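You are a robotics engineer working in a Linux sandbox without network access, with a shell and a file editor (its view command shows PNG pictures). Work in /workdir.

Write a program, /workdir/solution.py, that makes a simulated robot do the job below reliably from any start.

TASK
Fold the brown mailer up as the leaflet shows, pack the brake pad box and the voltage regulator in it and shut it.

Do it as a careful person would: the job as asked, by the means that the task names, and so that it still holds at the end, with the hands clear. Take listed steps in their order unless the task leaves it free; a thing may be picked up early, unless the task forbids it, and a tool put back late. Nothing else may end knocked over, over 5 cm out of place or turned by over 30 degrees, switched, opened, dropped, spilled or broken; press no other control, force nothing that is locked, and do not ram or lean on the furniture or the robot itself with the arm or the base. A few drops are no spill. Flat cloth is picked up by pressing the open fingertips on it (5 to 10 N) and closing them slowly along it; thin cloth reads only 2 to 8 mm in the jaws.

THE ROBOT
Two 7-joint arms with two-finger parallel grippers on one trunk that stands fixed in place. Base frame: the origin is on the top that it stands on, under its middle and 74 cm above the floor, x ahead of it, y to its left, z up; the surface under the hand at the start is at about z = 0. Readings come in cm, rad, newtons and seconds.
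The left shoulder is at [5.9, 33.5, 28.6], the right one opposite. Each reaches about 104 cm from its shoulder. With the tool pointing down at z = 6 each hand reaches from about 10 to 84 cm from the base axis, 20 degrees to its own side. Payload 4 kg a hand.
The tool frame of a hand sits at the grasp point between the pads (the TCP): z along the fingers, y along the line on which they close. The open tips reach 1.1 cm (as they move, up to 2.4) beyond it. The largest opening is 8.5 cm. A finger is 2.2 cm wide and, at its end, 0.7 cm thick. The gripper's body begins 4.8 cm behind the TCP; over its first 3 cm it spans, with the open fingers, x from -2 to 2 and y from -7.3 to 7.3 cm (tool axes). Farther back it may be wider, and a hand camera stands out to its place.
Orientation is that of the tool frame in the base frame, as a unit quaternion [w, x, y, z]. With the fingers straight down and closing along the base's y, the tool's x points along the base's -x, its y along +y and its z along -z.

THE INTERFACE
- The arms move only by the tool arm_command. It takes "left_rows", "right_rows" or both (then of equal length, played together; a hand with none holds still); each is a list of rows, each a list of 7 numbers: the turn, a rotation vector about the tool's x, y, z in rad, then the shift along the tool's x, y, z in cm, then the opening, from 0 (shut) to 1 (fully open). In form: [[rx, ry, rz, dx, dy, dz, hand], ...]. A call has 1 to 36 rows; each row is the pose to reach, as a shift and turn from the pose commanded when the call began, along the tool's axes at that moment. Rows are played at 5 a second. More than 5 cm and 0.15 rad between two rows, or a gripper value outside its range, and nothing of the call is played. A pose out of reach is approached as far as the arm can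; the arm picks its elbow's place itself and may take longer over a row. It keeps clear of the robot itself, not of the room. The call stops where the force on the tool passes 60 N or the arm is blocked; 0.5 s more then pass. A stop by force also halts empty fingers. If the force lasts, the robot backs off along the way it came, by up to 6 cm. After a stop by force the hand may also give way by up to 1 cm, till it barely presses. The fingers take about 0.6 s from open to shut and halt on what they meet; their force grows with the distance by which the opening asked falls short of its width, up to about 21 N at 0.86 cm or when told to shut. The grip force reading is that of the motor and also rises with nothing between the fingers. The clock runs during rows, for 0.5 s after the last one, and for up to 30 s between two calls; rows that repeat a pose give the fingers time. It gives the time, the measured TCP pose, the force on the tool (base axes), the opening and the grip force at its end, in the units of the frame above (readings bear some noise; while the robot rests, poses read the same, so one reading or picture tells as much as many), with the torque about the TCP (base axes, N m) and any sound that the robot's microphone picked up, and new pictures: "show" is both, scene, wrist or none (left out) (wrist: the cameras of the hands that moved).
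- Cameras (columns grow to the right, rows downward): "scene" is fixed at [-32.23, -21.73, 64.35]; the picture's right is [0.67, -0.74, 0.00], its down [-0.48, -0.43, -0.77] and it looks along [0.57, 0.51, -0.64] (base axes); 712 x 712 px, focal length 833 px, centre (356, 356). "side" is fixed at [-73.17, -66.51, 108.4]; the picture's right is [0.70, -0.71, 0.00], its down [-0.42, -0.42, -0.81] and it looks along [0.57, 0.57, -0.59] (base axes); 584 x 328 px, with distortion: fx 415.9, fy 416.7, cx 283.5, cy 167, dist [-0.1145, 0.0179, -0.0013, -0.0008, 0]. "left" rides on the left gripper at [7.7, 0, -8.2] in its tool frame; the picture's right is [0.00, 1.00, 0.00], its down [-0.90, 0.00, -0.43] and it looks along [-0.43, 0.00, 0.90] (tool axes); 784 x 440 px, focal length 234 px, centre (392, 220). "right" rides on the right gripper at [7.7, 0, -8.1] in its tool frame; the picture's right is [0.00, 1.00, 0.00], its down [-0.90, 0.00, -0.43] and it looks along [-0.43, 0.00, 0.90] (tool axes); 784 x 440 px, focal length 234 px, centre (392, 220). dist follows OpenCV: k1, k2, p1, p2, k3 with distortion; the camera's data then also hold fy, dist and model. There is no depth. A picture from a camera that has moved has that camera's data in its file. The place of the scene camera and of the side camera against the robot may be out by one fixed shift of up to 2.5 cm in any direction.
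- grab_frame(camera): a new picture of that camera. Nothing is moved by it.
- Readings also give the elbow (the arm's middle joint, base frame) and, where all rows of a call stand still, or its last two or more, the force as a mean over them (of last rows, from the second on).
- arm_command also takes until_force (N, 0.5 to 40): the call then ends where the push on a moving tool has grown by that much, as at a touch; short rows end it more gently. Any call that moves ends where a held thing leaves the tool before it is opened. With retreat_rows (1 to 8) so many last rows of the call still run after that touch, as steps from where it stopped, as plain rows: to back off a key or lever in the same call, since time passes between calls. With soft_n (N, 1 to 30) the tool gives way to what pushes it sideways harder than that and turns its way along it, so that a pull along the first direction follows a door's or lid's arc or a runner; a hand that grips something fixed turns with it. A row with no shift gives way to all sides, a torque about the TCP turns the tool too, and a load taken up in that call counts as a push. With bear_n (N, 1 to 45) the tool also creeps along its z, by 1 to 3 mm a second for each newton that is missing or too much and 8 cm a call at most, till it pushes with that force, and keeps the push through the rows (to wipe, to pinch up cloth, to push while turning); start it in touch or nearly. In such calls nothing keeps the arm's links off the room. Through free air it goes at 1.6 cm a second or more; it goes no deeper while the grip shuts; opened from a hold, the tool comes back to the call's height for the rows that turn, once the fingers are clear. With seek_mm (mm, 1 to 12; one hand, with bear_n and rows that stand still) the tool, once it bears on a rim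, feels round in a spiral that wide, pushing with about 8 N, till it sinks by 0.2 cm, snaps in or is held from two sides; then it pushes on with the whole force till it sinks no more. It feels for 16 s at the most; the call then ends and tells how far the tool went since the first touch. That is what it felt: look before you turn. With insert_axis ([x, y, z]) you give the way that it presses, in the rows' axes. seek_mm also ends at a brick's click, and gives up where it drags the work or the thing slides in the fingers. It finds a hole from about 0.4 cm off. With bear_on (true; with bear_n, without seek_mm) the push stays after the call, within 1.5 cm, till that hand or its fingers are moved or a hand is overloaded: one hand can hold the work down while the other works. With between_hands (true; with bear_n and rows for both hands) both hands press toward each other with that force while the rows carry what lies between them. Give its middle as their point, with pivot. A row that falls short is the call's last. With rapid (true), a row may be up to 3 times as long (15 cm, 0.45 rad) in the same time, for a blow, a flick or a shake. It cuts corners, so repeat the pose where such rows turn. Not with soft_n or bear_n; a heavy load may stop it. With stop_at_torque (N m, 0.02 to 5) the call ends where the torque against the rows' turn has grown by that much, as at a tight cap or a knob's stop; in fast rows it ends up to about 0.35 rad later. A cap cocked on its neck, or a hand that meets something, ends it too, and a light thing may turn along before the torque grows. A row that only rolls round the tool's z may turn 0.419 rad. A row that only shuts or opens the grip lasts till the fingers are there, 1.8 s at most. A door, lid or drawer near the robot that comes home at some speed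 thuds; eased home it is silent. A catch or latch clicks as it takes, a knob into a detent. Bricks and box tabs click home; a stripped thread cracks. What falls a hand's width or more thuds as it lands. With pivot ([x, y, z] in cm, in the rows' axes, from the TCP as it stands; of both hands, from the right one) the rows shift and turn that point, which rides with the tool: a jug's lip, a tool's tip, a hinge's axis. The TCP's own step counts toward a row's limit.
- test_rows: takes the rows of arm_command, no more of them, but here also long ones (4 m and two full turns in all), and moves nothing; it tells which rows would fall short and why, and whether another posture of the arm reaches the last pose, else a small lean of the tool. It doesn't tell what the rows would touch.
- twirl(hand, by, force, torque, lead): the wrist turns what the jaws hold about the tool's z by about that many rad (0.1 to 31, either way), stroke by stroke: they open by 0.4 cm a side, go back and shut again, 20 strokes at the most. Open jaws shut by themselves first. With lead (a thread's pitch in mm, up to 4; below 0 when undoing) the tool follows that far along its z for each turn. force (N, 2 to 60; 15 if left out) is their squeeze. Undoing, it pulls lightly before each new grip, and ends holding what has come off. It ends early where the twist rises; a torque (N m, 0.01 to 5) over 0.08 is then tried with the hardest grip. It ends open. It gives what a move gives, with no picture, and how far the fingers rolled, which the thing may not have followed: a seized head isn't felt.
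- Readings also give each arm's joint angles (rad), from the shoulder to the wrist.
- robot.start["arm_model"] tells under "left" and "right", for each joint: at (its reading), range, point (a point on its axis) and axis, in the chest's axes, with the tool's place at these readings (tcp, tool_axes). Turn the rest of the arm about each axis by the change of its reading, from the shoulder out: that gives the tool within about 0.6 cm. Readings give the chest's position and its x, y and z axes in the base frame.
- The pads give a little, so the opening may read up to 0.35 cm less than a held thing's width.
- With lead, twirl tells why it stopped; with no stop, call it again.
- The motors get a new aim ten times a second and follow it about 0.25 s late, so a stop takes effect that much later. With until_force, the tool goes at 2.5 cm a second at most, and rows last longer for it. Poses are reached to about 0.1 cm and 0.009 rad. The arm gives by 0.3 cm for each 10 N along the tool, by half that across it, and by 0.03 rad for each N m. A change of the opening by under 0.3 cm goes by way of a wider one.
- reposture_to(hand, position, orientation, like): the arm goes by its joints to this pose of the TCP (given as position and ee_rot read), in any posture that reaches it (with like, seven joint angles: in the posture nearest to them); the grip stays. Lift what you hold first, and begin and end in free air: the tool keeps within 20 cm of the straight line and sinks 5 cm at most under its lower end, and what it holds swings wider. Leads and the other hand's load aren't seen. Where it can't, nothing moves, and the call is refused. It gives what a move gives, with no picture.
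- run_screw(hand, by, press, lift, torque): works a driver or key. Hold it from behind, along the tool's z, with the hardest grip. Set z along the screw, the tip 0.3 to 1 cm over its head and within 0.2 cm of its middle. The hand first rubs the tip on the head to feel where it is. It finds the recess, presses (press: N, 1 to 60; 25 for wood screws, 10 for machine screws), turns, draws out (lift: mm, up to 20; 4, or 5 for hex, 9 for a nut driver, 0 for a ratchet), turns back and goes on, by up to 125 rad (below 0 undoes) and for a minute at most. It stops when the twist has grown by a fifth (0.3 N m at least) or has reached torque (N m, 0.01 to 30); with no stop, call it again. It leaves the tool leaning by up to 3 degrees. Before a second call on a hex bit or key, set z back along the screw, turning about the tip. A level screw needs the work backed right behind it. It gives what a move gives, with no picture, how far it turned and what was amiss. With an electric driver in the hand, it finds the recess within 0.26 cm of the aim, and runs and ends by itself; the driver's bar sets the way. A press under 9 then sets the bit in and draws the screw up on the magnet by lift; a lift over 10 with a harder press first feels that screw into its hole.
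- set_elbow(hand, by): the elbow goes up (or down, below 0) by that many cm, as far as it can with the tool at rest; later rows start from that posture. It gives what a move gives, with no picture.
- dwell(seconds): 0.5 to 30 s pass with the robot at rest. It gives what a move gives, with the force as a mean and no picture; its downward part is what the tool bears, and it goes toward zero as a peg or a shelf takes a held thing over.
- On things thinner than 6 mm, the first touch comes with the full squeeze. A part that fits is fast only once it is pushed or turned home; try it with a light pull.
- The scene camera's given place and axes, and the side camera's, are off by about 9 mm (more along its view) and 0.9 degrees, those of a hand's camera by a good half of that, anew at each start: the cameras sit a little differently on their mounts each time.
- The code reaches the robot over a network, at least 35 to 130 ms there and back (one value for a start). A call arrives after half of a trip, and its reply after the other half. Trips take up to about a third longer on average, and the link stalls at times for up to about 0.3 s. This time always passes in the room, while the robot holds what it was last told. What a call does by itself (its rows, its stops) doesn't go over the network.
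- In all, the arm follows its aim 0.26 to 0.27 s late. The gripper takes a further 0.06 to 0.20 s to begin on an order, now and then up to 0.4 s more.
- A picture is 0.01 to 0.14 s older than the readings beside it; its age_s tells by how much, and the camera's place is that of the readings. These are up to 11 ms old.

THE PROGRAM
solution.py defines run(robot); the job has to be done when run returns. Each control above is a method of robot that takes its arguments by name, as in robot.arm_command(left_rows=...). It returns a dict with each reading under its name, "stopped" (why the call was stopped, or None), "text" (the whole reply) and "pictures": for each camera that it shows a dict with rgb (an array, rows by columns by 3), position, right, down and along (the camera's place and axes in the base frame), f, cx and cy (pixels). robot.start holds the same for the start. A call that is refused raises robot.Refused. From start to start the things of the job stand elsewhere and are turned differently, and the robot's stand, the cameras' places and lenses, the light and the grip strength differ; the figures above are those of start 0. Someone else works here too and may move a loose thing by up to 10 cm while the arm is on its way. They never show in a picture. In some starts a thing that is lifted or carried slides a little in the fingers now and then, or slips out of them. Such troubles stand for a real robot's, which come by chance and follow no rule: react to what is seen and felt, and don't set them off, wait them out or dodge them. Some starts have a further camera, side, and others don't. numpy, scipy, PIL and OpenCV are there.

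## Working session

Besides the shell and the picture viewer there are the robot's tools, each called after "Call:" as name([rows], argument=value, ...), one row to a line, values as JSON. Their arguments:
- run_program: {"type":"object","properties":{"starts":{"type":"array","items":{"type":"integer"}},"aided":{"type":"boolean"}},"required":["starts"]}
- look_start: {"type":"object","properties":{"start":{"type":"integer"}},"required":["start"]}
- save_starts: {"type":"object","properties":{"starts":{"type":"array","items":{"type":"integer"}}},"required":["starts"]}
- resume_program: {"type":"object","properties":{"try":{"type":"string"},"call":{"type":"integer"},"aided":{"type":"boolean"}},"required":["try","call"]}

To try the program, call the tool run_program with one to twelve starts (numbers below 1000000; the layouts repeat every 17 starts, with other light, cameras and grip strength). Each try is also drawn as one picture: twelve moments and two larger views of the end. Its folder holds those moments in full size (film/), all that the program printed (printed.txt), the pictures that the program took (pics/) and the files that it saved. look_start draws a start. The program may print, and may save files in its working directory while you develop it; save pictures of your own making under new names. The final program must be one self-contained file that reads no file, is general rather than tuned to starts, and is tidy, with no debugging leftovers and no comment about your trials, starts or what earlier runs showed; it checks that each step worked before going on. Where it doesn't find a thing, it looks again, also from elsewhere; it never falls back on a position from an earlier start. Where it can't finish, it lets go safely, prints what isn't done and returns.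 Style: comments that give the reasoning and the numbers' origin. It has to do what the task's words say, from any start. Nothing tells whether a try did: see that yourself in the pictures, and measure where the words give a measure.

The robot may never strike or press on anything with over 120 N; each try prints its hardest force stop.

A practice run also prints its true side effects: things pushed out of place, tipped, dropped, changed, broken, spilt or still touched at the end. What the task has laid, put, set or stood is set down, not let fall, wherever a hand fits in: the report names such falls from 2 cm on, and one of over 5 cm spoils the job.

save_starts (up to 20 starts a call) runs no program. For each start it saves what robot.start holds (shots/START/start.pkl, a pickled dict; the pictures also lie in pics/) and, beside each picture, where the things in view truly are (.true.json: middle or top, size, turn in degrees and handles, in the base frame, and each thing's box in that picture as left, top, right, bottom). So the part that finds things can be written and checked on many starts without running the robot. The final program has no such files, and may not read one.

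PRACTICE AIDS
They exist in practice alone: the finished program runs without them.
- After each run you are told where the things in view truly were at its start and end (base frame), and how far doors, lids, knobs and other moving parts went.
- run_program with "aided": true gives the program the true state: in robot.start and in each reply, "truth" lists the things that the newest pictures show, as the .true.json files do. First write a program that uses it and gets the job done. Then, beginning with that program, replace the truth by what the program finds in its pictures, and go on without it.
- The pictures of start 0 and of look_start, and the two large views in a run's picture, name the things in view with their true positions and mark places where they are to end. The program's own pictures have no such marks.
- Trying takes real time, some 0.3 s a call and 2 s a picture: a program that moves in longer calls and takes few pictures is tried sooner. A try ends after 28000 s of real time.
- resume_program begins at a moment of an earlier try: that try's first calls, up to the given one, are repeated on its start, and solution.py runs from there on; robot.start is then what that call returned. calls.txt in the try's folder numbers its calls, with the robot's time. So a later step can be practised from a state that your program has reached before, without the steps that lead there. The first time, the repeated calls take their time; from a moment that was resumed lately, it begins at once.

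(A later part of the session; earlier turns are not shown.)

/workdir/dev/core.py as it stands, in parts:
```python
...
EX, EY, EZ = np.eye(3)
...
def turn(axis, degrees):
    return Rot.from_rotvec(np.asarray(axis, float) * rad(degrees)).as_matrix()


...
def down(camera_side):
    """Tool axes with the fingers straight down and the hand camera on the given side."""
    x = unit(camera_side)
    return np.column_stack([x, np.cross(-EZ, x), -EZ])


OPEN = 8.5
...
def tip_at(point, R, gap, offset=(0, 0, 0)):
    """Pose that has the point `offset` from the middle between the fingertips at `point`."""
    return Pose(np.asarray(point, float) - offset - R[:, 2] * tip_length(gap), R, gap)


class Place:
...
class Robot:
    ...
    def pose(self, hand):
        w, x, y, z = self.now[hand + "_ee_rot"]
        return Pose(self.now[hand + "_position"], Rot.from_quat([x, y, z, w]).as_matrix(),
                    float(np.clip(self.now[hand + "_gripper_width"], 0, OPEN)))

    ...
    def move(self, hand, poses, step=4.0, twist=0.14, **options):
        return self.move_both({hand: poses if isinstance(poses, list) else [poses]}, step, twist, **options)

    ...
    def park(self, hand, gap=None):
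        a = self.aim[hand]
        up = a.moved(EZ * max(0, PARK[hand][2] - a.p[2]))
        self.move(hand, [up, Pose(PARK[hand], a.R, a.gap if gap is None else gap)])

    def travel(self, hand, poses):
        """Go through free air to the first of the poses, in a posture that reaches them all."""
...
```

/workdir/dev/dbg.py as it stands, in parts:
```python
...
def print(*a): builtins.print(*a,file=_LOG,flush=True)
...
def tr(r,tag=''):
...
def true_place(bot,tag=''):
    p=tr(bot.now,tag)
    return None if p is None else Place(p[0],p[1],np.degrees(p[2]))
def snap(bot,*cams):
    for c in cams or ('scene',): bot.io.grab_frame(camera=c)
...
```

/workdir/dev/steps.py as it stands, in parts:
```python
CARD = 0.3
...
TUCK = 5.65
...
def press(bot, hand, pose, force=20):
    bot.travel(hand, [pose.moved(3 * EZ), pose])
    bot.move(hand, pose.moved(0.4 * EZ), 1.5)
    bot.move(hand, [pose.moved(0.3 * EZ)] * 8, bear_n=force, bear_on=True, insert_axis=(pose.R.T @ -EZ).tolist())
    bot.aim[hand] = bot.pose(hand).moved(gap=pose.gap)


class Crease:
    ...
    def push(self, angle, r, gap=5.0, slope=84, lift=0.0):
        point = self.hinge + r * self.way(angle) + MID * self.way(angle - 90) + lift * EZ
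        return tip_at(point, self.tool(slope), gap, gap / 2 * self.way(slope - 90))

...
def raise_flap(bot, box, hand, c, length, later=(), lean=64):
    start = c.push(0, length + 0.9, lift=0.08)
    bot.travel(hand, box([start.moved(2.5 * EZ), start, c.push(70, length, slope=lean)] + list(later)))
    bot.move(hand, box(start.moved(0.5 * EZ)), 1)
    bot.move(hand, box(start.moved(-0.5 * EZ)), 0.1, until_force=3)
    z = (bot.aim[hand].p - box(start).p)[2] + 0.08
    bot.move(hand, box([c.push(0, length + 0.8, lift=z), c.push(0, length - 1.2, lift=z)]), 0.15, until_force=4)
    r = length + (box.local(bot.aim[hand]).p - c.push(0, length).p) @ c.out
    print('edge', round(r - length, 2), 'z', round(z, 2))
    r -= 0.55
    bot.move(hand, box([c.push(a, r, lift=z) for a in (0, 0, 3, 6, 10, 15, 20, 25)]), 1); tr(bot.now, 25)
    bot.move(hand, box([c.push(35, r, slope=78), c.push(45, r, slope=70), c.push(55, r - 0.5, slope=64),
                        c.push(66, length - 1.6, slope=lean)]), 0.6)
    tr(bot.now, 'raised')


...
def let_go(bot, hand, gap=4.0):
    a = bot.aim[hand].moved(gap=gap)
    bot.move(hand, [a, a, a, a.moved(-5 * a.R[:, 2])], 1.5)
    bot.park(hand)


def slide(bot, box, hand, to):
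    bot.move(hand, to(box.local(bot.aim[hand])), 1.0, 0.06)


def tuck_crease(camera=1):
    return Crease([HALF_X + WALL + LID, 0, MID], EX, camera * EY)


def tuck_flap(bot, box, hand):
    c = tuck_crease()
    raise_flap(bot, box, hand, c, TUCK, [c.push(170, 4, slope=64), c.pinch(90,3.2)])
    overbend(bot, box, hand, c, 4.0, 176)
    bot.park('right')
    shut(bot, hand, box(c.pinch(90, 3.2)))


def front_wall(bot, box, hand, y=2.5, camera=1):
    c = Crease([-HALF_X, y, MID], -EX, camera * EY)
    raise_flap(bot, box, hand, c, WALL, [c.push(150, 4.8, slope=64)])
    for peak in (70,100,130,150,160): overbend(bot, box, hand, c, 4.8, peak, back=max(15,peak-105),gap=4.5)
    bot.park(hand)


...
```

View /tmp/v.png

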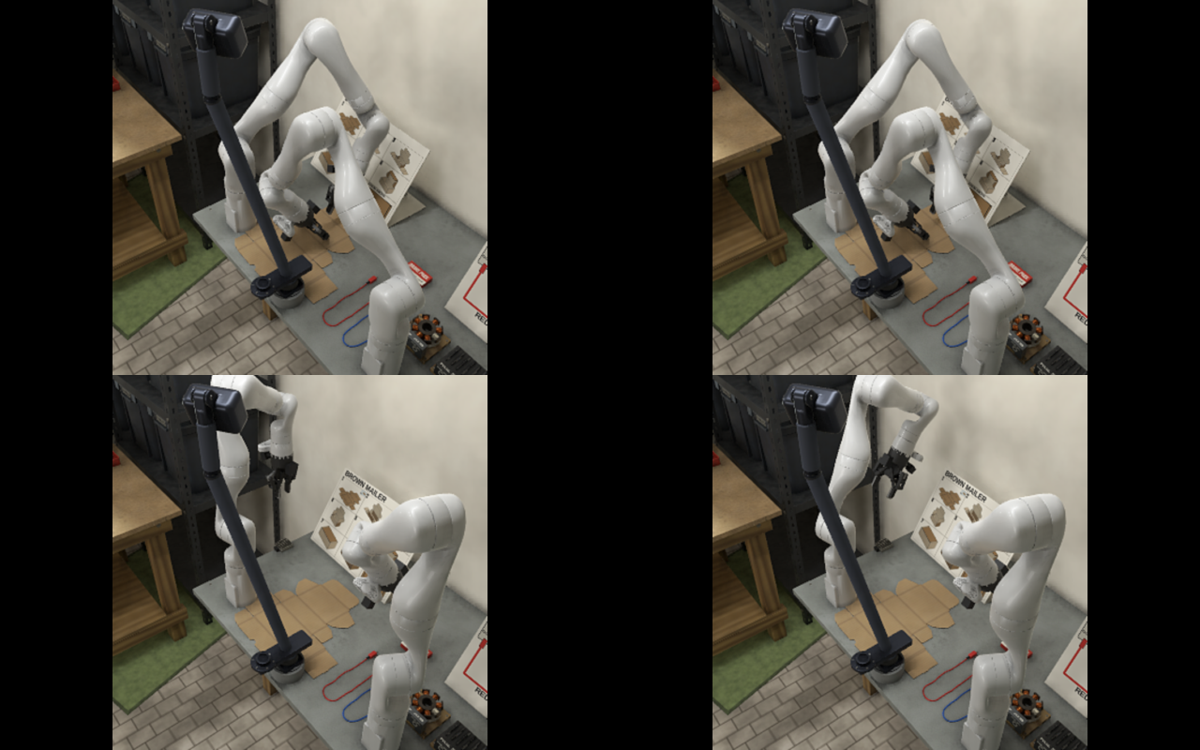

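```bash
cd /workdir/dev; cat > m2.py <<'E'
def run(robot):
    bot=Robot(robot); h='left'; bot.aim[h].gap=5
    box=Place(9.0,14.7,-1.0); c=tuck_crease(); L=TUCK
    def F(): return np.round(bot.now['left_ft_force'],1)
    for gap,slope in ((5,84),(7,86.5),(4,78)):
        P=lambda a,r,z: box(c.push(a,r,gap,slope,z))
        bot.move(h,[P(0,L+.9,1),P(0,L+.9,.5)],1)
        bot.move(h,P(0,L+.9,-.5),.1,until_force=3)
        z=(bot.pose(h).p-P(0,L,0).p)[2]; za=(bot.aim[h].p-P(0,L,0).p)[2]; print('gap',gap,'slope',slope,'z',round(z,2),round(za,2))
        for dz,pre,fast in ((0,.3,0),(0,.55,0),(0,.55,1),(-.1,.3,0),(-.1,.55,0),(-.1,.55,1),(-.1,.8,0)):
            bot.move(h,[P(0,L+.5,za+dz)]*3,.5); f0=F()
            r=L-pre
            pre_rows=[P(0,r,za+dz)]*2; lift=[P(a,r,za+dz) for a in (2,4,6,8,8,8)]
            if fast: bot.move(h,pre_rows+lift,1); f1=None
            else:
                bot.move(h,pre_rows*2,.2); f1=F(),(bot.pose(h).p-bot.aim[h].p).round(2)
                bot.move(h,lift,1)
            tr(bot.now,f"dz{dz} pre{pre} {f0} {f1} {F()}".replace('array',''))
            bot.move(h,P(4,L+.5,za),.5)
E
./B m2.py
```

```text
(no output)
```

Call:
resume_program(try="018_start7", call=23, aided=true)

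```text
start 7: the program ran to its end; ended at 229 s after 84 calls; force stops 0; side effects: returns lid is still touched; picture: runs/019_start7/film.png
truly, at the start (base frame, cm): brown mailer middle [9.0, 14.6, 0.2], turned -91.0 degrees; brake pad box middle [27.0, -3.2, 0.9], turned -22.0 degrees; brown mailer inside top [9.4, 14.6, 0.3], turned -91.0 degrees; voltage regulator middle [26.6, 44.3, 0.9], turned 151.0 degrees; mailer leaflet middle [50.0, 21.8, 13.3], turned -89.0 degrees; brown mailer tuck flap middle [33.2, 14.2, 0.2], turned to -0.0 degrees (shut 90.0, open 0.0); brown mailer right lid wing middle [25.3, 4.3, 0.2], turned to 0.0 degrees (shut 90.0, open 0.0); brown mailer lid middle [25.5, 14.3, 0.2], turned to -0.0 degrees (shut 90.0, open 0.0); brown mailer left lid wing middle [25.6, 24.3, 0.2], turned to 0.0 degrees (shut 90.0, open 0.0); brown mailer back wall middle [17.3, 14.5, 0.2], turned to -0.0 degrees (shut 90.0, open 0.0); brown mailer right back ear middle [17.0, 3.7, 0.2], turned to 0.0 degrees (shut 90.0, open 0.0); red plug middle [23.2, -11.4, 0.7], turned -90.0 degrees; brown mailer left back ear middle [17.4, 25.2, 0.2], turned to 0.0 degrees (shut 90.0, open 0.0); red plug middle [23.2, -16.6, 0.7], turned -90.0 degrees; blue plug middle [23.2, -19.9, 0.7], turned -90.0 degrees
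truly, at the end (base frame, cm): brown mailer middle [9.0, 14.7, 0.2], turned -91.0 degrees; brake pad box middle [35.0, -18.1, 0.9], turned -90.0 degrees; brown mailer inside top [9.4, 14.7, 0.3], turned -91.0 degrees; voltage regulator middle [32.0, 46.0, 0.9], turned 180.0 degrees; brown mailer lid middle [25.4, 14.4, 0.1], turned to 0.1 degrees (shut 90.0, open 0.0); brown mailer tuck flap middle [33.2, 14.3, 0.2], turned to 0.6 degrees (shut 90.0, open 0.0); brown mailer back wall middle [17.3, 14.6, 0.2], turned to -0.1 degrees (shut 90.0, open 0.0); brown mailer left lid wing middle [25.6, 24.4, 0.2], turned to 0.3 degrees (shut 90.0, open 0.0); brown mailer right lid wing middle [25.2, 4.4, 0.2], turned to 0.3 degrees (shut 90.0, open 0.0); brown mailer left back ear middle [17.3, 25.3, 0.2], turned to 0.2 degrees (shut 90.0, open 0.0); brown mailer right back ear middle [17.0, 3.8, 0.2], turned to 0.3 degrees (shut 90.0, open 0.0); mailer leaflet middle [51.7, 22.1, 13.3], turned -93.0 degrees; brown mailer left outer wall middle [9.2, 26.7, 0.2], turned to -0.0 degrees (shut 90.0, open 0.0); brown mailer right outer wall middle [8.8, 2.7, 0.2], turned to 0.0 degrees (shut 90.0, open 0.0); brown mailer right wall top middle [8.7, -0.8, 0.2], turned to -0.0 degrees (shut 90.0, open 0.0); brown mailer front wall middle [0.7, 14.9, 0.2], turned to 0.0 degrees (shut 90.0, open 0.0)
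truly, parts that move: brown mailer tuck flap turns from 90 (shut) to 0 (open) degrees: -0 at the start, -0 to 8.2 on the way, 0.6 at the end; brown mailer right lid wing turns from 90 (shut) to 0 (open) degrees: 0 at the start, 0 to 0.3 on the way, 0.3 at the end; brown mailer lid turns from 90 (shut) to 0 (open) degrees: -0 at the start, -0 to 0.1 on the way, 0.1 at the end; brown mailer left lid wing turns from 90 (shut) to 0 (open) degrees: 0 at the start, 0 to 0.3 on the way, 0.3 at the end; brown mailer back wall turns from 90 (shut) to 0 (open) degrees: -0 at the start, -0.1 to -0 on the way, -0.1 at the end; brown mailer right back ear turns from 90 (shut) to 0 (open) degrees: 0 at the start, 0 to 0.3 on the way, 0.3 at the end; brown mailer left back ear turns from 90 (shut) to 0 (open) degrees: 0 at the start, 0 to 0.2 on the way, 0.2 at the end; brown mailer right inner wall turns from 90 (shut) to 0 (open) degrees: -0 at the start, -0 to -0 on the way, -0 at the end
```

```bash
cd /workdir/dev; ./L | grep -E "^[^ ]|reach|limit|blocked" | cut -c1-420
```

```text
019_start7
gap 5 slope 84 z 0.03 0.02
TR dz0 pre0.3 [ 0.2 -0.4 0.5] (([ 3.9, 1.2, -0.3]), ([0.27, 0.16, 0.11])) [ 3.1 1. -0.7] 94.5 ([9.0, 14.7, 0.2], -1.0, 0) T=7
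TR dz0 pre0.55 [0.4 0.2 1. ] (([6.7, 2.7, 0. ]), ([0.5 , 0.11, 0.01])) [ 6.2 1.4 -0.2] 101.3 ([9.0, 14.7, 0.2], -1.0, 0) T=8
TR dz0 pre0.55 [-0.4 -0.2 0.5] None [ 6.6 -0.7 -0.7] 106.3 ([9.0, 14.7, 0.2], -1.0, 0) T=7
TR dz-0.1 pre0.3 [-1.2 -0.5 3.5] (([4.2, 0.8, 2.4]), ([0.26, 0.08, 0.08])) [ 4.2 1.1 -1.4] 113.0 ([9.0, 14.7, 0.2], -1.0, 0) T=6
TR dz-0.1 pre0.55 [-0.1 -1.3 3. ] (([6. , 0.9, 1.1]), ([0.49, 0.13, 0.06])) [ 7. 0.6 -0.4] 119.9 ([9.0, 14.7, 0.2], -1.0, 0) T=6
TR dz-0.1 pre0.55 [-0.2 0.3 2.1] None [ 6.5 0.6 -1. ] 125.2 ([9.0, 14.7, 0.2], -1.0, 0) T=7
TR dz-0.1 pre0.8 [-1.2 0.6 3.7] (([9.1, 1. , 0.3]), ([0.68, 0.08, 0.05])) [ 8.8 0.7 -0.8] 132.5 ([9.0, 14.7, 0.2], -1.0, 0) T=8
gap 7 slope 86.5 z -0.01 0.0
TR dz0 pre0.3 [-0.4 -0.2 -0.3] (([ 3.1, 0.7, -0.4]), ([ 0.25, 0.08, -0.01])) [-0.9 -0.6 0.4] 142.1 ([9.0, 14.7, 0.2], -1.0, 0)
TR dz0 pre0.55 [ 0.9 -0.7 0.2] (([5. , 1.6, 0.2]), ([0.46, 0.06, 0.01])) [ 5. 1. -1.] 148.9 ([9.0, 14.7, 0.2], -1.0, 0) T=8
TR dz0 pre0.55 [-0.3 0.4 0.3] None [ 6.6 1.4 -1.9] 154.0 ([9.0, 14.7, 0.2], -1.0, 0) T=8
TR dz-0.1 pre0.3 [0.7 1. 4. ] (([ 2.6, -0.1, 2.1]), ([0.23, 0.1 , 0.04])) [ 3.6 1.1 -1.5] 160.7 ([9.0, 14.7, 0.2], -1.0, 0) T=6
TR dz-0.1 pre0.55 [0.3 0.5 4.2] (([5.3, 0.2, 0.7]), ([0.44, 0.02, 0.03])) [ 4.6 -0.5 -1.2] 167.6 ([9.0, 14.7, 0.2], -1.0, 0) T=6
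TR dz-0.1 pre0.55 [-0.2 -0.2 2.3] None [ 5.3 0.1 -1.3] 172.8 ([9.0, 14.7, 0.2], -1.0, 0) T=6
TR dz-0.1 pre0.8 [ 0.4 -1. 0.6] (([9.9, 0.8, 0.1]), ([ 0.62, 0.03, -0.03])) [10. 0.7 -0.5] 180.1 ([9.0, 14.7, 0.2], -1.2, 0) T=7
gap 4 slope 78 z 0.1 0.1
TR dz0 pre0.3 [ 0.3 -0.7 -0.4] (([ 3. , -0.1, 0.1]), ([ 0.21, 0.04, -0. ])) [ 3.1 0. -2.1] 189.9 ([9.0, 14.7, 0.2], -1.2, 0) T=7
TR dz0 pre0.55 [-0.3 0. 0.8] (([ 5.2, 0. , -0.6]), ([0.39, 0.06, 0.1 ])) [ 6.1 0.9 -1.6] 196.6 ([9.0, 14.7, 0.2], -1.2, 0) T=8
TR dz0 pre0.55 [-0.8 -0.5 1.9] None [ 6.7 -1.7 -1.3] 201.6 ([9.0, 14.7, 0.2], -1.2, 0) T=7
TR dz-0.1 pre0.3 [-1.7 0.6 2.9] (([2.8, 0.6, 1.8]), ([0.2 , 0.15, 0.09])) [ 0.2 0.5 -0.7] 208.3 ([9.0, 14.7, 0.2], -1.2, 0) T=1
TR dz-0.1 pre0.55 [ 0.2 -0.9 1.4] (([5.2, 0.5, 0.1]), ([0.38, 0.11, 0.05])) [ 7.2 1.9 -1.2] 215.2 ([9.0, 14.7, 0.2], -1.2, 0) T=7
TR dz-0.1 pre0.55 [ 0. -1.4 1.2] None [ 5.8 0.5 -0.9] 220.4 ([9.0, 14.7, 0.2], -1.2, 0) T=8
TR dz-0.1 pre0.8 [-0.8 -0.1 1.9] (([8.1, 0.3, 0.3]), ([0.58, 0.03, 0.04])) [ 9.1 0.2 -0.4] 227.8 ([9.0, 14.7, 0.2], -1.0, 0) T=6
```

```bash
cd /workdir/dev
python3 - <<'E'
s=open('steps.py').read()
s=s.replace('''    r -= 0.55
    bot.move(hand, box([c.push(a, r, lift=z) for a in (0, 0, 3, 6, 10, 15, 20, 25)]), 1); tr(bot.now, 25)''','''    r -= 0.65
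    bot.move(hand, box([c.push(0, r, lift=z)] * 7), 0.2)
    bot.move(hand, box([c.push(a, r, lift=z) for a in (2, 4, 7, 10, 14, 19, 25)]), 1); tr(bot.now, 25)''')
open('steps.py','w').write(s)
E
./B m2.py
```

```text
(no output)
```

Call:
resume_program(try="012_start7", call=14, aided=true)

```text
start 7: the program ran to its end; ended at 205 s after 85 calls; force stops 0; side effects: none; picture: runs/020_start7/film.png
truly, at the start (base frame, cm): brown mailer middle [9.0, 14.6, 0.2], turned -91.0 degrees; brake pad box middle [27.0, -3.2, 0.9], turned -22.0 degrees; brown mailer inside top [9.4, 14.6, 0.3], turned -91.0 degrees; voltage regulator middle [26.6, 44.3, 0.9], turned 151.0 degrees; mailer leaflet middle [50.0, 21.8, 13.3], turned -89.0 degrees; brown mailer tuck flap middle [33.2, 14.2, 0.2], turned to -0.0 degrees (shut 90.0, open 0.0); brown mailer right lid wing middle [25.3, 4.3, 0.2], turned to 0.0 degrees (shut 90.0, open 0.0); brown mailer lid middle [25.5, 14.3, 0.2], turned to -0.0 degrees (shut 90.0, open 0.0); brown mailer left lid wing middle [25.6, 24.3, 0.2], turned to 0.0 degrees (shut 90.0, open 0.0); brown mailer back wall middle [17.3, 14.5, 0.2], turned to -0.0 degrees (shut 90.0, open 0.0); brown mailer right back ear middle [17.0, 3.7, 0.2], turned to 0.0 degrees (shut 90.0, open 0.0); red plug middle [23.2, -11.4, 0.7], turned -90.0 degrees; brown mailer left back ear middle [17.4, 25.2, 0.2], turned to 0.0 degrees (shut 90.0, open 0.0); red plug middle [23.2, -16.6, 0.7], turned -90.0 degrees; blue plug middle [23.2, -19.9, 0.7], turned -90.0 degrees
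truly, at the end (base frame, cm): brown mailer middle [8.1, 14.6, 0.2], turned -91.0 degrees; brake pad box middle [35.0, -18.1, 0.9], turned -90.0 degrees; brown mailer inside top [8.5, 14.6, 0.3], turned -91.0 degrees; voltage regulator middle [32.0, 46.0, 0.9], turned 180.0 degrees; brown mailer tuck flap middle [32.3, 14.2, 0.2], turned to -0.0 degrees (shut 90.0, open 0.0); brown mailer lid middle [24.5, 14.4, 0.2], turned to 0.0 degrees (shut 90.0, open 0.0); brown mailer left lid wing middle [24.7, 24.4, 0.2], turned to 0.0 degrees (shut 90.0, open 0.0); brown mailer right lid wing middle [24.3, 4.3, 0.2], turned to 0.0 degrees (shut 90.0, open 0.0); mailer leaflet middle [51.7, 22.1, 13.3], turned -93.0 degrees; brown mailer back wall middle [16.4, 14.5, 0.2], turned to 0.0 degrees (shut 90.0, open 0.0); brown mailer left back ear middle [16.4, 25.2, 0.2], turned to 0.0 degrees (shut 90.0, open 0.0); brown mailer right back ear middle [16.1, 3.7, 0.2], turned to 0.0 degrees (shut 90.0, open 0.0); red plug middle [23.2, -11.4, 0.7], turned -90.0 degrees; red plug middle [23.2, -16.6, 0.7], turned -90.0 degrees; blue plug middle [23.2, -19.9, 0.7], turned -90.0 degrees; blue plug middle [23.2, -25.1, 0.7], turned -90.0 degrees
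truly, parts that move: brown mailer tuck flap turns from 90 (shut) to 0 (open) degrees: -0 at the start, -0 to -0 on the way, -0 at the end; brown mailer right lid wing turns from 90 (shut) to 0 (open) degrees: 0 at the start, 0 to 0 on the way, 0 at the end; brown mailer lid turns from 90 (shut) to 0 (open) degrees: -0 at the start, -0 to -0 on the way, 0 at the end; brown mailer left lid wing turns from 90 (shut) to 0 (open) degrees: 0 at the start, 0 to 0 on the way, 0 at the end; brown mailer back wall turns from 90 (shut) to 0 (open) degrees: -0 at the start, -0 to -0 on the way, 0 at the end; brown mailer right back ear turns from 90 (shut) to 0 (open) degrees: 0 at the start, 0 to 0 on the way, 0 at the end; brown mailer left back ear turns from 90 (shut) to 0 (open) degrees: 0 at the start, 0 to 0 on the way, 0 at the end; brown mailer right inner wall turns from 90 (shut) to 0 (open) degrees: -0 at the start, -0 to -0 on the way, -0 at the end
```

```bash
cd /workdir/dev; cat > LS <<'E'
#!/bin/bash
/workdir/dev/L $1 | grep -E "^[^ ]|reach|limit|blocked|sound|heard" | grep -v "^travel.*room 0.[3-9]" | cut -c1-380
E
chmod +x LS; ./LS
```

```text
020_start7
gap 5 slope 84 z 0.03 0.02
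TR dz0 pre0.3 [-0.4 -0.6 0. ] (([-1.1, 0.4, -0.2]), ([-0.02, -0.06, 0.01])) [ 0.4 -1.1 0.2] 69.6 ([8.6, 14.6, 0.2], -1.0, 0)
TR dz0 pre0.55 [1.2 0.5 1.3] (([-0.3, 0.1, -0.4]), ([ 0.04, -0.06, -0. ])) [ 0.7 0.1 -0.2] 76.3 ([8.4, 14.6, 0.2], -1.0, 0)
TR dz0 pre0.55 [-0.2 0.2 0. ] None [-0.2 -0.1 0.6] 81.4 ([8.4, 14.6, 0.2], -1.1, 0)
TR dz-0.1 pre0.3 [-1. 0. 4.1] (([ 2.7, -0.4, 2.1]), ([ 0.1 , -0.06, 0.1 ])) [-0.4 0.8 0.5] 88.1 ([8.4, 14.6, 0.2], -1.1, 0)
TR dz-0.1 pre0.55 [0.5 0.5 4.9] (([ 2.6, -0.1, 4.5]), ([0.25, 0.01, 0.09])) [-0.2 0.3 -0.1] 95.2 ([8.4, 14.6, 0.2], -1.1, 0)
TR dz-0.1 pre0.55 [-0.5 0.1 3.6] None [-0.2 0.9 -0.4] 100.4 ([8.3, 14.6, 0.2], -1.1, 0)
TR dz-0.1 pre0.8 [0.1 0.8 5.3] (([2.7, 0.2, 4.2]), ([ 0.16, -0.05, 0.05])) [ 0.7 0.6 -0.4] 107.7 ([8.1, 14.6, 0.2], -1.1, 0)
gap 7 slope 86.5 z -0.04 -0.02
TR dz0 pre0.3 [-0.3 0.3 0. ] (([ 0. , -0.6, 0.3]), ([-0.02, -0.05, -0.02])) [ 0.5 -0.4 -0.3] 117.3 ([8.1, 14.6, 0.2], -0.9, 0)
TR dz0 pre0.55 [0.5 0.9 1.5] (([-1.1, 0. , 0.1]), ([-0.02, -0.05, -0. ])) [0.1 0.4 0.4] 124.0 ([8.1, 14.6, 0.2], -0.7, 0)
TR dz0 pre0.55 [0.5 0. 0.4] None [-0.2 0.5 -0.3] 129.1 ([8.1, 14.6, 0.2], -0.7, 0)
TR dz-0.1 pre0.3 [-0.2 -0.1 4.1] (([1.3, 0.1, 2.5]), ([ 0.09, -0.03, 0.04])) [ 0.4 -0.3 -0.4] 135.9 ([8.1, 14.6, 0.2], -0.7, 0)
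TR dz-0.1 pre0.55 [-0.5 0.1 3.3] (([0.7, 0.6, 3. ]), ([ 0.04, -0.07, 0.06])) [-0.4 -0.6 0.3] 142.9 ([8.1, 14.6, 0.2], -0.9, 0)
TR dz-0.1 pre0.55 [0.2 0.6 2. ] None [-0.3 0.6 0.1] 148.1 ([8.1, 14.6, 0.2], -0.9, 0)
TR dz-0.1 pre0.8 [ 0.4 -0.2 5.1] (([0.6, 0.6, 3. ]), ([ 0.08, -0.04, 0.05])) [ 0.5 -0.1 -0.7] 155.4 ([8.1, 14.6, 0.2], -0.7, 0)
gap 4 slope 78 z 0.07 0.08
TR dz0 pre0.3 [ 0. -0.1 0. ] (([ 0.2, -0.6, 1.1]), ([-0.04, -0.09, 0. ])) [ 1. -0.1 -0.7] 165.3 ([8.1, 14.6, 0.2], -1.1, 0)
TR dz0 pre0.55 [-0.2 0.9 1.2] (([-0.2, 0.4, 0.3]), ([-0.06, -0.06, 0.02])) [ 0.2 0.3 -0.3] 172.1 ([8.1, 14.6, 0.2], -1.1, 0)
TR dz0 pre0.55 [ 0.6 -1.1 0.4] None [-0.8 0.4 -0.8] 177.1 ([8.1, 14.6, 0.2], -1.1, 0)
TR dz-0.1 pre0.3 [0.2 0.2 3.9] (([ 1.8, -1.1, 3. ]), ([ 0.15, -0.09, 0.1 ])) [0.3 0.4 0. ] 183.8 ([8.1, 14.6, 0.2], -1.1, 0)
TR dz-0.1 pre0.55 [-0.6 -0.1 1.5] (([ 2.2, -0.2, 3. ]), ([-0.02, 0.02, 0.08])) [-0.5 -0.5 0.3] 190.7 ([8.1, 14.6, 0.2], -1.1, 0)
TR dz-0.1 pre0.55 [0.1 0.5 2.2] None [-1. -1. 0.4] 196.0 ([8.1, 14.6, 0.2], -1.1, 0)
TR dz-0.1 pre0.8 [ 0.1 -0.5 1.6] (([ 1.9, -0.2, 2. ]), ([ 0.03, -0.01, 0.09])) [0.3 1.3 0.1] 203.3 ([8.1, 14.6, 0.2], -1.1, 0)
```

```bash
cd /workdir/dev; cat > m1.py <<'E'
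def run(robot):
    bot=Robot(robot)
    box=true_place(bot)
    press(bot,'right',box(tip_at([14.5,0,CARD+.6],turn(EY,-33)@down(-EX),OPEN)),25)
    tuck_flap(bot,box,'left'); box=true_place(bot)
    slide(bot,box,'left',Place(15.5,13,8)); box=true_place(bot)
    let_go(bot,'left')
    press(bot,'left',box(tip_at([2.5,0,CARD+.6],turn(EY,33)@down(EX),OPEN)),25)
    front_wall(bot,box,'right'); snap(bot)
    bot.park('left'); box=true_place(bot)
E
./B m1.py
```

```text
(no output)
```

Call:
resume_program(try="012_start7", call=14, aided=true)

```text
start 7: the program ran to its end; ended at 193 s after 48 calls; force stops 0; side effects: none; picture: runs/021_start7/film.png
truly, at the start (base frame, cm): brown mailer middle [9.0, 14.6, 0.2], turned -91.0 degrees; brake pad box middle [27.0, -3.2, 0.9], turned -22.0 degrees; brown mailer inside top [9.4, 14.6, 0.3], turned -91.0 degrees; voltage regulator middle [26.6, 44.3, 0.9], turned 151.0 degrees; mailer leaflet middle [50.0, 21.8, 13.3], turned -89.0 degrees; brown mailer tuck flap middle [33.2, 14.2, 0.2], turned to -0.0 degrees (shut 90.0, open 0.0); brown mailer right lid wing middle [25.3, 4.3, 0.2], turned to 0.0 degrees (shut 90.0, open 0.0); brown mailer lid middle [25.5, 14.3, 0.2], turned to -0.0 degrees (shut 90.0, open 0.0); brown mailer left lid wing middle [25.6, 24.3, 0.2], turned to 0.0 degrees (shut 90.0, open 0.0); brown mailer back wall middle [17.3, 14.5, 0.2], turned to -0.0 degrees (shut 90.0, open 0.0); brown mailer right back ear middle [17.0, 3.7, 0.2], turned to 0.0 degrees (shut 90.0, open 0.0); red plug middle [23.2, -11.4, 0.7], turned -90.0 degrees; brown mailer left back ear middle [17.4, 25.2, 0.2], turned to 0.0 degrees (shut 90.0, open 0.0); red plug middle [23.2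, -16.6, 0.7], turned -90.0 degrees; blue plug middle [23.2, -19.9, 0.7], turned -90.0 degrees
truly, at the end (base frame, cm): brown mailer middle [15.7, 13.2, 0.2], turned -83.0 degrees; brake pad box middle [35.0, -18.1, 0.9], turned -90.0 degrees; brown mailer inside top [16.1, 13.3, 0.3], turned -83.0 degrees; voltage regulator middle [32.0, 46.0, 0.9], turned 180.0 degrees; red plug middle [23.2, -11.4, 0.7], turned -90.0 degrees; red plug middle [23.2, -16.6, 0.7], turned -90.0 degrees; blue plug middle [23.2, -19.9, 0.7], turned -90.0 degrees; brown mailer right inner wall middle [18.1, -5.5, 0.2], turned to -0.0 degrees (shut 90.0, open 0.0); blue plug middle [23.2, -25.1, 0.7], turned -90.0 degrees; brown mailer right wall top middle [17.7, -2.2, 0.2], turned to 0.0 degrees (shut 90.0, open 0.0); brown mailer right back ear middle [25.2, 3.6, 0.2], turned to 0.2 degrees (shut 90.0, open 0.0); brown mailer right lid wing middle [33.3, 5.3, 0.2], turned to 0.4 degrees (shut 90.0, open 0.0); brown mailer right outer wall middle [17.2, 1.3, 0.2], turned to 0.0 degrees (shut 90.0, open 0.0); red lead middle [11.4, -14.0, 0.3]; blue lead middle [11.5, -22.5, 0.3]; brown mailer right front ear middle [10.4, 1.7, 2.7], turned to -1.1 degrees (shut 90.0, open 0.0)
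truly, parts that move: brown mailer tuck flap turns from 90 (shut) to 0 (open) degrees: -0 at the start, -0 to 172 on the way, 89.8 at the end; brown mailer right lid wing turns from 90 (shut) to 0 (open) degrees: 0 at the start, 0 to 0.4 on the way, 0.4 at the end; brown mailer lid turns from 90 (shut) to 0 (open) degrees: -0 at the start, -0 to 0.1 on the way, -0 at the end; brown mailer left lid wing turns from 90 (shut) to 0 (open) degrees: 0 at the start, 0 to 0.4 on the way, 0.4 at the end; brown mailer back wall turns from 90 (shut) to 0 (open) degrees: -0 at the start, -0.1 to 0.1 on the way, 0 at the end; brown mailer right back ear turns from 90 (shut) to 0 (open) degrees: 0 at the start, 0 to 0.2 on the way, 0.2 at the end; brown mailer left back ear turns from 90 (shut) to 0 (open) degrees: 0 at the start, 0 to 0.1 on the way, 0.1 at the end; brown mailer right inner wall turns from 90 (shut) to 0 (open) degrees: -0 at the start, -0 to -0 on the way, -0 at the end
```

```bash
cd /workdir/dev; ./LS
```

```text
021_start7
TR 52.1 ([9.0, 14.6, 0.2], -1.0, 0)
edge 0.03 z 0.03
TR 25 95.4 ([9.0, 14.7, 0.2], -1.0, 0) T=23
TR raised 98.2 ([9.0, 14.7, 0.2], -1.0, 0) T=54
TR 176 101.3 ([9.0, 14.7, 0.2], -1.0, 0) T=172
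TR rest 103.3 ([9.0, 14.7, 0.2], -1.0, 0) T=91
TR 111.1 ([9.0, 14.7, 0.2], -1.3, 0) T=90
TR 113.2 ([15.5, 13.1, 0.2], 7.8, 0) T=90
edge -0.03 z 0.03
TR 25 153.7 ([15.5, 13.1, 0.2], 7.8, 0) F=21
TR raised 156.5 ([15.6, 13.2, 0.2], 7.5, 0) F=55
TR 70 159.6 ([15.6, 13.2, 0.2], 7.4, 0) F=60
TR rest 162.1 ([15.6, 13.2, 0.2], 7.2, 0) F=14
TR 100 165.9 ([15.8, 13.2, 0.2], 7.2, 0) F=93
TR rest 168.0 ([15.8, 13.2, 0.2], 7.2, 0) F=30
TR 130 171.9 ([15.8, 13.2, 0.2], 7.2, 0) F=118
TR rest 174.0 ([15.8, 13.2, 0.2], 7.2, 0) F=42
TR 150 177.7 ([15.8, 13.2, 0.2], 7.1, 0) F=133
TR rest 179.8 ([15.8, 13.2, 0.2], 7.0, 0) F=54
TR 160 183.3 ([15.8, 13.2, 0.2], 7.0, 0) F=136 lFe=-3 rFe=-3
TR rest 185.3 ([15.8, 13.2, 0.2], 7.0, 0) F=60 lFe=-1 rFe=-1
TR 193.2 ([15.7, 13.2, 0.2], 7.5, 0) rFe=-1
```

```bash
cd /workdir/dev; ./L | tail -14 | cut -c1-250; cat > V <<'E'
#!/usr/bin/env python3
# V [run-back] spec... : montage of pics (index from the end, e.g. p1 = last picture) or film (f3) into /tmp/v.png
import sys,glob
from PIL import Image
a=sys.argv[1:]; n=1
if a and a[0].isdigit(): n=int(a.pop(0))
d=sorted(glob.glob('/workdir/runs/*'))[-n]
P=sorted(glob.glob(d+'/pics/*.png')); F=sorted(glob.glob(d+'/film/*.png'))
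fs=[P[-int(s[1:])] if s[0]=='p' else F[int(s[1:])] if s[0]=='f' else d+'/'+s[1:] for s in a]
print([f.split('runs/')[1] for f in fs])
ims=[Image.open(f).convert('RGB') for f in fs]
w=max(i.size[0] for i in ims); k=1 if len(ims)==1 else 2 if len(ims)<=6 else 3
hs=[max(i.size[1] for i in ims[j:j+k]) for j in range(0,len(ims),k)]
c=Image.new('RGB',(k*w,sum(hs)))
for i,m in enumerate(ims): c.paste(m,(i%k*w,sum(hs[:i//k])))
c.thumbnail((1400,1100)); c.save('/tmp/v.png')
E
chmod +x V; ./V p1
```

```text
TR 130 171.9 ([15.8, 13.2, 0.2], 7.2, 0) F=118
 go r 174.0 [ 6.6 14.5 5.2] err [-0.16 0.09 0.25] 0.006 F [-5.6, 1.2, 3.8] w 5.03 other [ 0.3 0.1 -0. ] [ 3. 2. 24.] q [ 1.7 0.8 -0.2 1.8 0.8 0.9 -0.8] 
TR rest 174.0 ([15.8, 13.2, 0.2], 7.2, 0) F=42
 go r 177.7 [15.2 15.6 6. ] err [0.03 0.02 0.33] 0.004 F [-2.1, 0.7, 3.7] w 4.94 other [ 0.3 0.1 -0. ] [ 4. 1. 24.] q [ 1.6 0.8 -0.2 1.8 0.8 0.8 -0.6] 
TR 150 177.7 ([15.8, 13.2, 0.2], 7.1, 0) F=133
 go r 179.8 [ 7.6 14.5 6.6] err [-0.05 -0.05 0.16] 0.003 F [-2.9, -1.3, 4.4] w 4.94 other [ 0.2 0.1 -0. ] [ 6. 1. 24.] q [ 1.7 0.8 -0.2 1.8 0.8 0.9 -0.7] 
TR rest 179.8 ([15.8, 13.2, 0.2], 7.0, 0) F=54
 go r 183.3 [15.4 15.6 5.1] err [-0.14 -0.07 0.24] 0.005 F [-3.8, -2.1, 5.0] w 5.1 other [ 0.3 0.1 -0. ] [ 4. 0. 24.] q [ 1.6 0.8 -0.2 1.8 0.9 0.8 -0.6] 
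TR 160 183.3 ([15.8, 13.2, 0.2], 7.0, 0) F=136 lFe=-3 rFe=-3
 go r 185.3 [ 8.3 14.6 7.3] err [0.04 0.02 0.35] 0.003 F [-2.1, 0.8, 3.9] w 4.85 other [ 0.2 0.1 -0. ] [ 4. 1. 23.] q [ 1.7 0.7 -0.2 1.8 0.8 0.9 -0.7] 
TR rest 185.3 ([15.8, 13.2, 0.2], 7.0, 0) F=60 lFe=-1 rFe=-1
 go r 188.9 [ 30. -12.1 24. ] err [-0.05 -0.1 -0.04] 0.003 F [0.4, 0.1, -0.2] w 4.56 other [ 0.2 0. -0. ] [ 4. 1. 24.] q [ 1. -0.1 -0. 2.3 0.6 0.7 0.3] 
 go l 193.2 [33.8 48. 23.1] err [-0.16 0. -0.87] 0.005 F [0.0, -0.2, 0.3] w 8.5 other [-0.1 -0.1 -0.1] [0. 0. 0.] q [-0.3 0.5 0.2 1.6 0.1 1.6 0.3] 
TR 193.2 ([15.7, 13.2, 0.2], 7.5, 0) rFe=-1
['021_start7/pics/085_scene.png']
```

View /tmp/v.png

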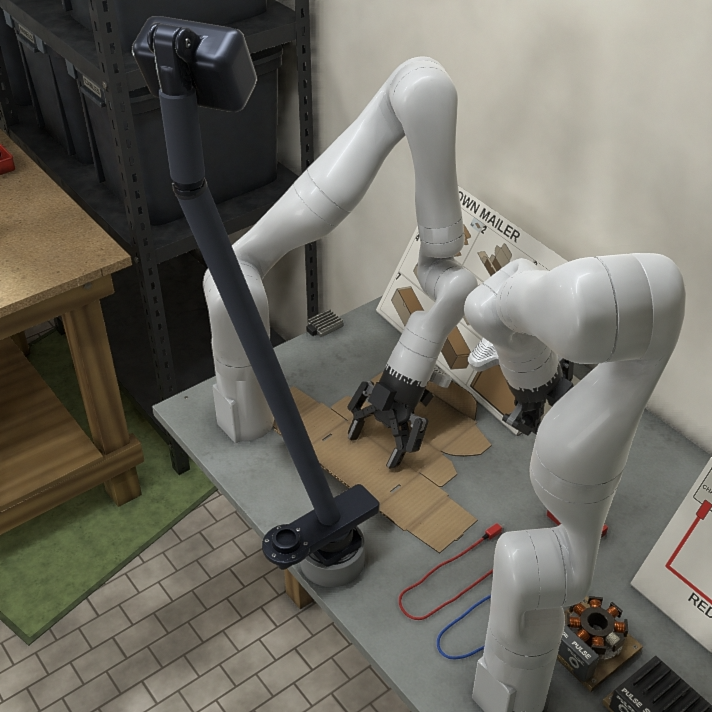

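```bash
cd /workdir/dev; cat > m2.py <<'E'
def run(robot):
    bot=Robot(robot); tr(bot.now)
    for t in bot.now['truth']:
        if 'front wall' in t['name']: print(t)
    print(bot.now['text'])
    snap(bot,'scene','right','left')
E
./B m2.py; grep -n "183.3" ../runs/021_start7/calls.txt
```

```text
58:58 183.3 s arm_command
```

Call:
resume_program(try="021_start7", call=58, aided=true)

```text
start 7: the program ran to its end; ended at 184 s after 3 calls; force stops 0; side effects: returns is still touched; returns front is still touched; picture: runs/022_start7/film.png
truly, at the start (base frame, cm): brown mailer middle [9.0, 14.6, 0.2], turned -91.0 degrees; brake pad box middle [27.0, -3.2, 0.9], turned -22.0 degrees; brown mailer inside top [9.4, 14.6, 0.3], turned -91.0 degrees; voltage regulator middle [26.6, 44.3, 0.9], turned 151.0 degrees; mailer leaflet middle [50.0, 21.8, 13.3], turned -89.0 degrees; brown mailer tuck flap middle [33.2, 14.2, 0.2], turned to -0.0 degrees (shut 90.0, open 0.0); brown mailer right lid wing middle [25.3, 4.3, 0.2], turned to 0.0 degrees (shut 90.0, open 0.0); brown mailer lid middle [25.5, 14.3, 0.2], turned to -0.0 degrees (shut 90.0, open 0.0); brown mailer left lid wing middle [25.6, 24.3, 0.2], turned to 0.0 degrees (shut 90.0, open 0.0); brown mailer back wall middle [17.3, 14.5, 0.2], turned to -0.0 degrees (shut 90.0, open 0.0); brown mailer right back ear middle [17.0, 3.7, 0.2], turned to 0.0 degrees (shut 90.0, open 0.0); red plug middle [23.2, -11.4, 0.7], turned -90.0 degrees; brown mailer left back ear middle [17.4, 25.2, 0.2], turned to 0.0 degrees (shut 90.0, open 0.0); red plug middle [23.2, -16.6, 0.7], turned -90.0 degrees; blue plug middle [23.2, -19.9, 0.7], turned -90.0 degrees
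truly, at the end (base frame, cm): brown mailer middle [15.8, 13.2, 0.2], turned -83.0 degrees; brake pad box middle [35.0, -18.1, 0.9], turned -90.0 degrees; brown mailer inside top [16.2, 13.3, 0.3], turned -83.0 degrees; voltage regulator middle [32.0, 46.0, 0.9], turned 180.0 degrees; brown mailer front wall middle [12.9, 12.9, 2.3], turned to 136.7 degrees (shut 90.0, open 0.0); brown mailer back wall middle [24.0, 14.2, 0.2], turned to 0.0 degrees (shut 90.0, open 0.0); brown mailer left front ear middle [11.4, 23.5, 2.3], turned to -3.9 degrees (shut 90.0, open 0.0); brown mailer left outer wall middle [14.3, 25.1, 0.2], turned to 0.0 degrees (shut 90.0, open 0.0); brown mailer right back ear middle [25.2, 3.6, 0.2], turned to 0.2 degrees (shut 90.0, open 0.0); brown mailer left back ear middle [22.5, 24.9, 0.2], turned to 0.1 degrees (shut 90.0, open 0.0); brown mailer right front ear middle [14.0, 2.2, 2.3], turned to -3.9 degrees (shut 90.0, open 0.0); brown mailer right outer wall middle [17.2, 1.3, 0.2], turned to 0.0 degrees (shut 90.0, open 0.0); brown mailer lid middle [32.1, 15.3, 0.2], turned to -0.0 degrees (shut 90.0, open 0.0); brown mailer left wall top middle [13.8, 28.6, 0.2], turned to -0.0 degrees (shut 90.0, open 0.0); brown mailer right wall top middle [17.7, -2.2, 0.2], turned to 0.0 degrees (shut 90.0, open 0.0); brown mailer right lid wing middle [33.3, 5.3, 0.2], turned to 0.4 degrees (shut 90.0, open 0.0)
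truly, parts that move: brown mailer tuck flap turns from 90 (shut) to 0 (open) degrees: -0 at the start, -0 to 172 on the way, 89.8 at the end; brown mailer right lid wing turns from 90 (shut) to 0 (open) degrees: 0 at the start, 0 to 0.4 on the way, 0.4 at the end; brown mailer lid turns from 90 (shut) to 0 (open) degrees: -0 at the start, -0 to 0.1 on the way, -0 at the end; brown mailer left lid wing turns from 90 (shut) to 0 (open) degrees: 0 at the start, 0 to 0.4 on the way, 0.4 at the end; brown mailer back wall turns from 90 (shut) to 0 (open) degrees: -0 at the start, -0.1 to 0.1 on the way, 0 at the end; brown mailer right back ear turns from 90 (shut) to 0 (open) degrees: 0 at the start, 0 to 0.2 on the way, 0.2 at the end; brown mailer left back ear turns from 90 (shut) to 0 (open) degrees: 0 at the start, 0 to 0.1 on the way, 0.1 at the end; brown mailer right inner wall turns from 90 (shut) to 0 (open) degrees: -0 at the start, -0 to -0 on the way, 0 at the end
```

```bash
cd /workdir/dev; ./L | grep -v "^left\|chest" | cut -c1-500; ./V p1 p2
```

```text
022_start7
TR 183.3 ([15.8, 13.2, 0.2], 7.0, 0) F=136 lFe=-3 rFe=-3
{'name': 'brown mailer front wall', 'centre': [12.9, 12.9, 2.3], 'moves': 'turns', 'axis': [-0.12, 0.99, 0.0], 'pivot': [10.6, 12.6, 0.2], 'now': 136.5, 'shut_open': [90.0, 0.0]}
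time: 183.3
right_position: [15.38, 15.6, 5.12]
right_ee_rot: [0.149, 0.64, 0.735, 0.169]
right_ft_force: [-5.4, -3.0, 5.5]
right_mean force: [-4.42, -2.94, 5.0]
right_torque: [-0.05, -0.14, -0.02]
right_gripper_width: 5.09
right_finger_force: 1.5
right_joint angles: [1.557, 0.778, -0.152, 1.768, 0.853, 0.785, -0.63]
right_elbow: [7.06, -3.51, 59.06]
right joints allow a turn about the tool's z of: [1.92, -4.014]
['022_start7/pics/086_left.png', '022_start7/pics/085_right.png']
```

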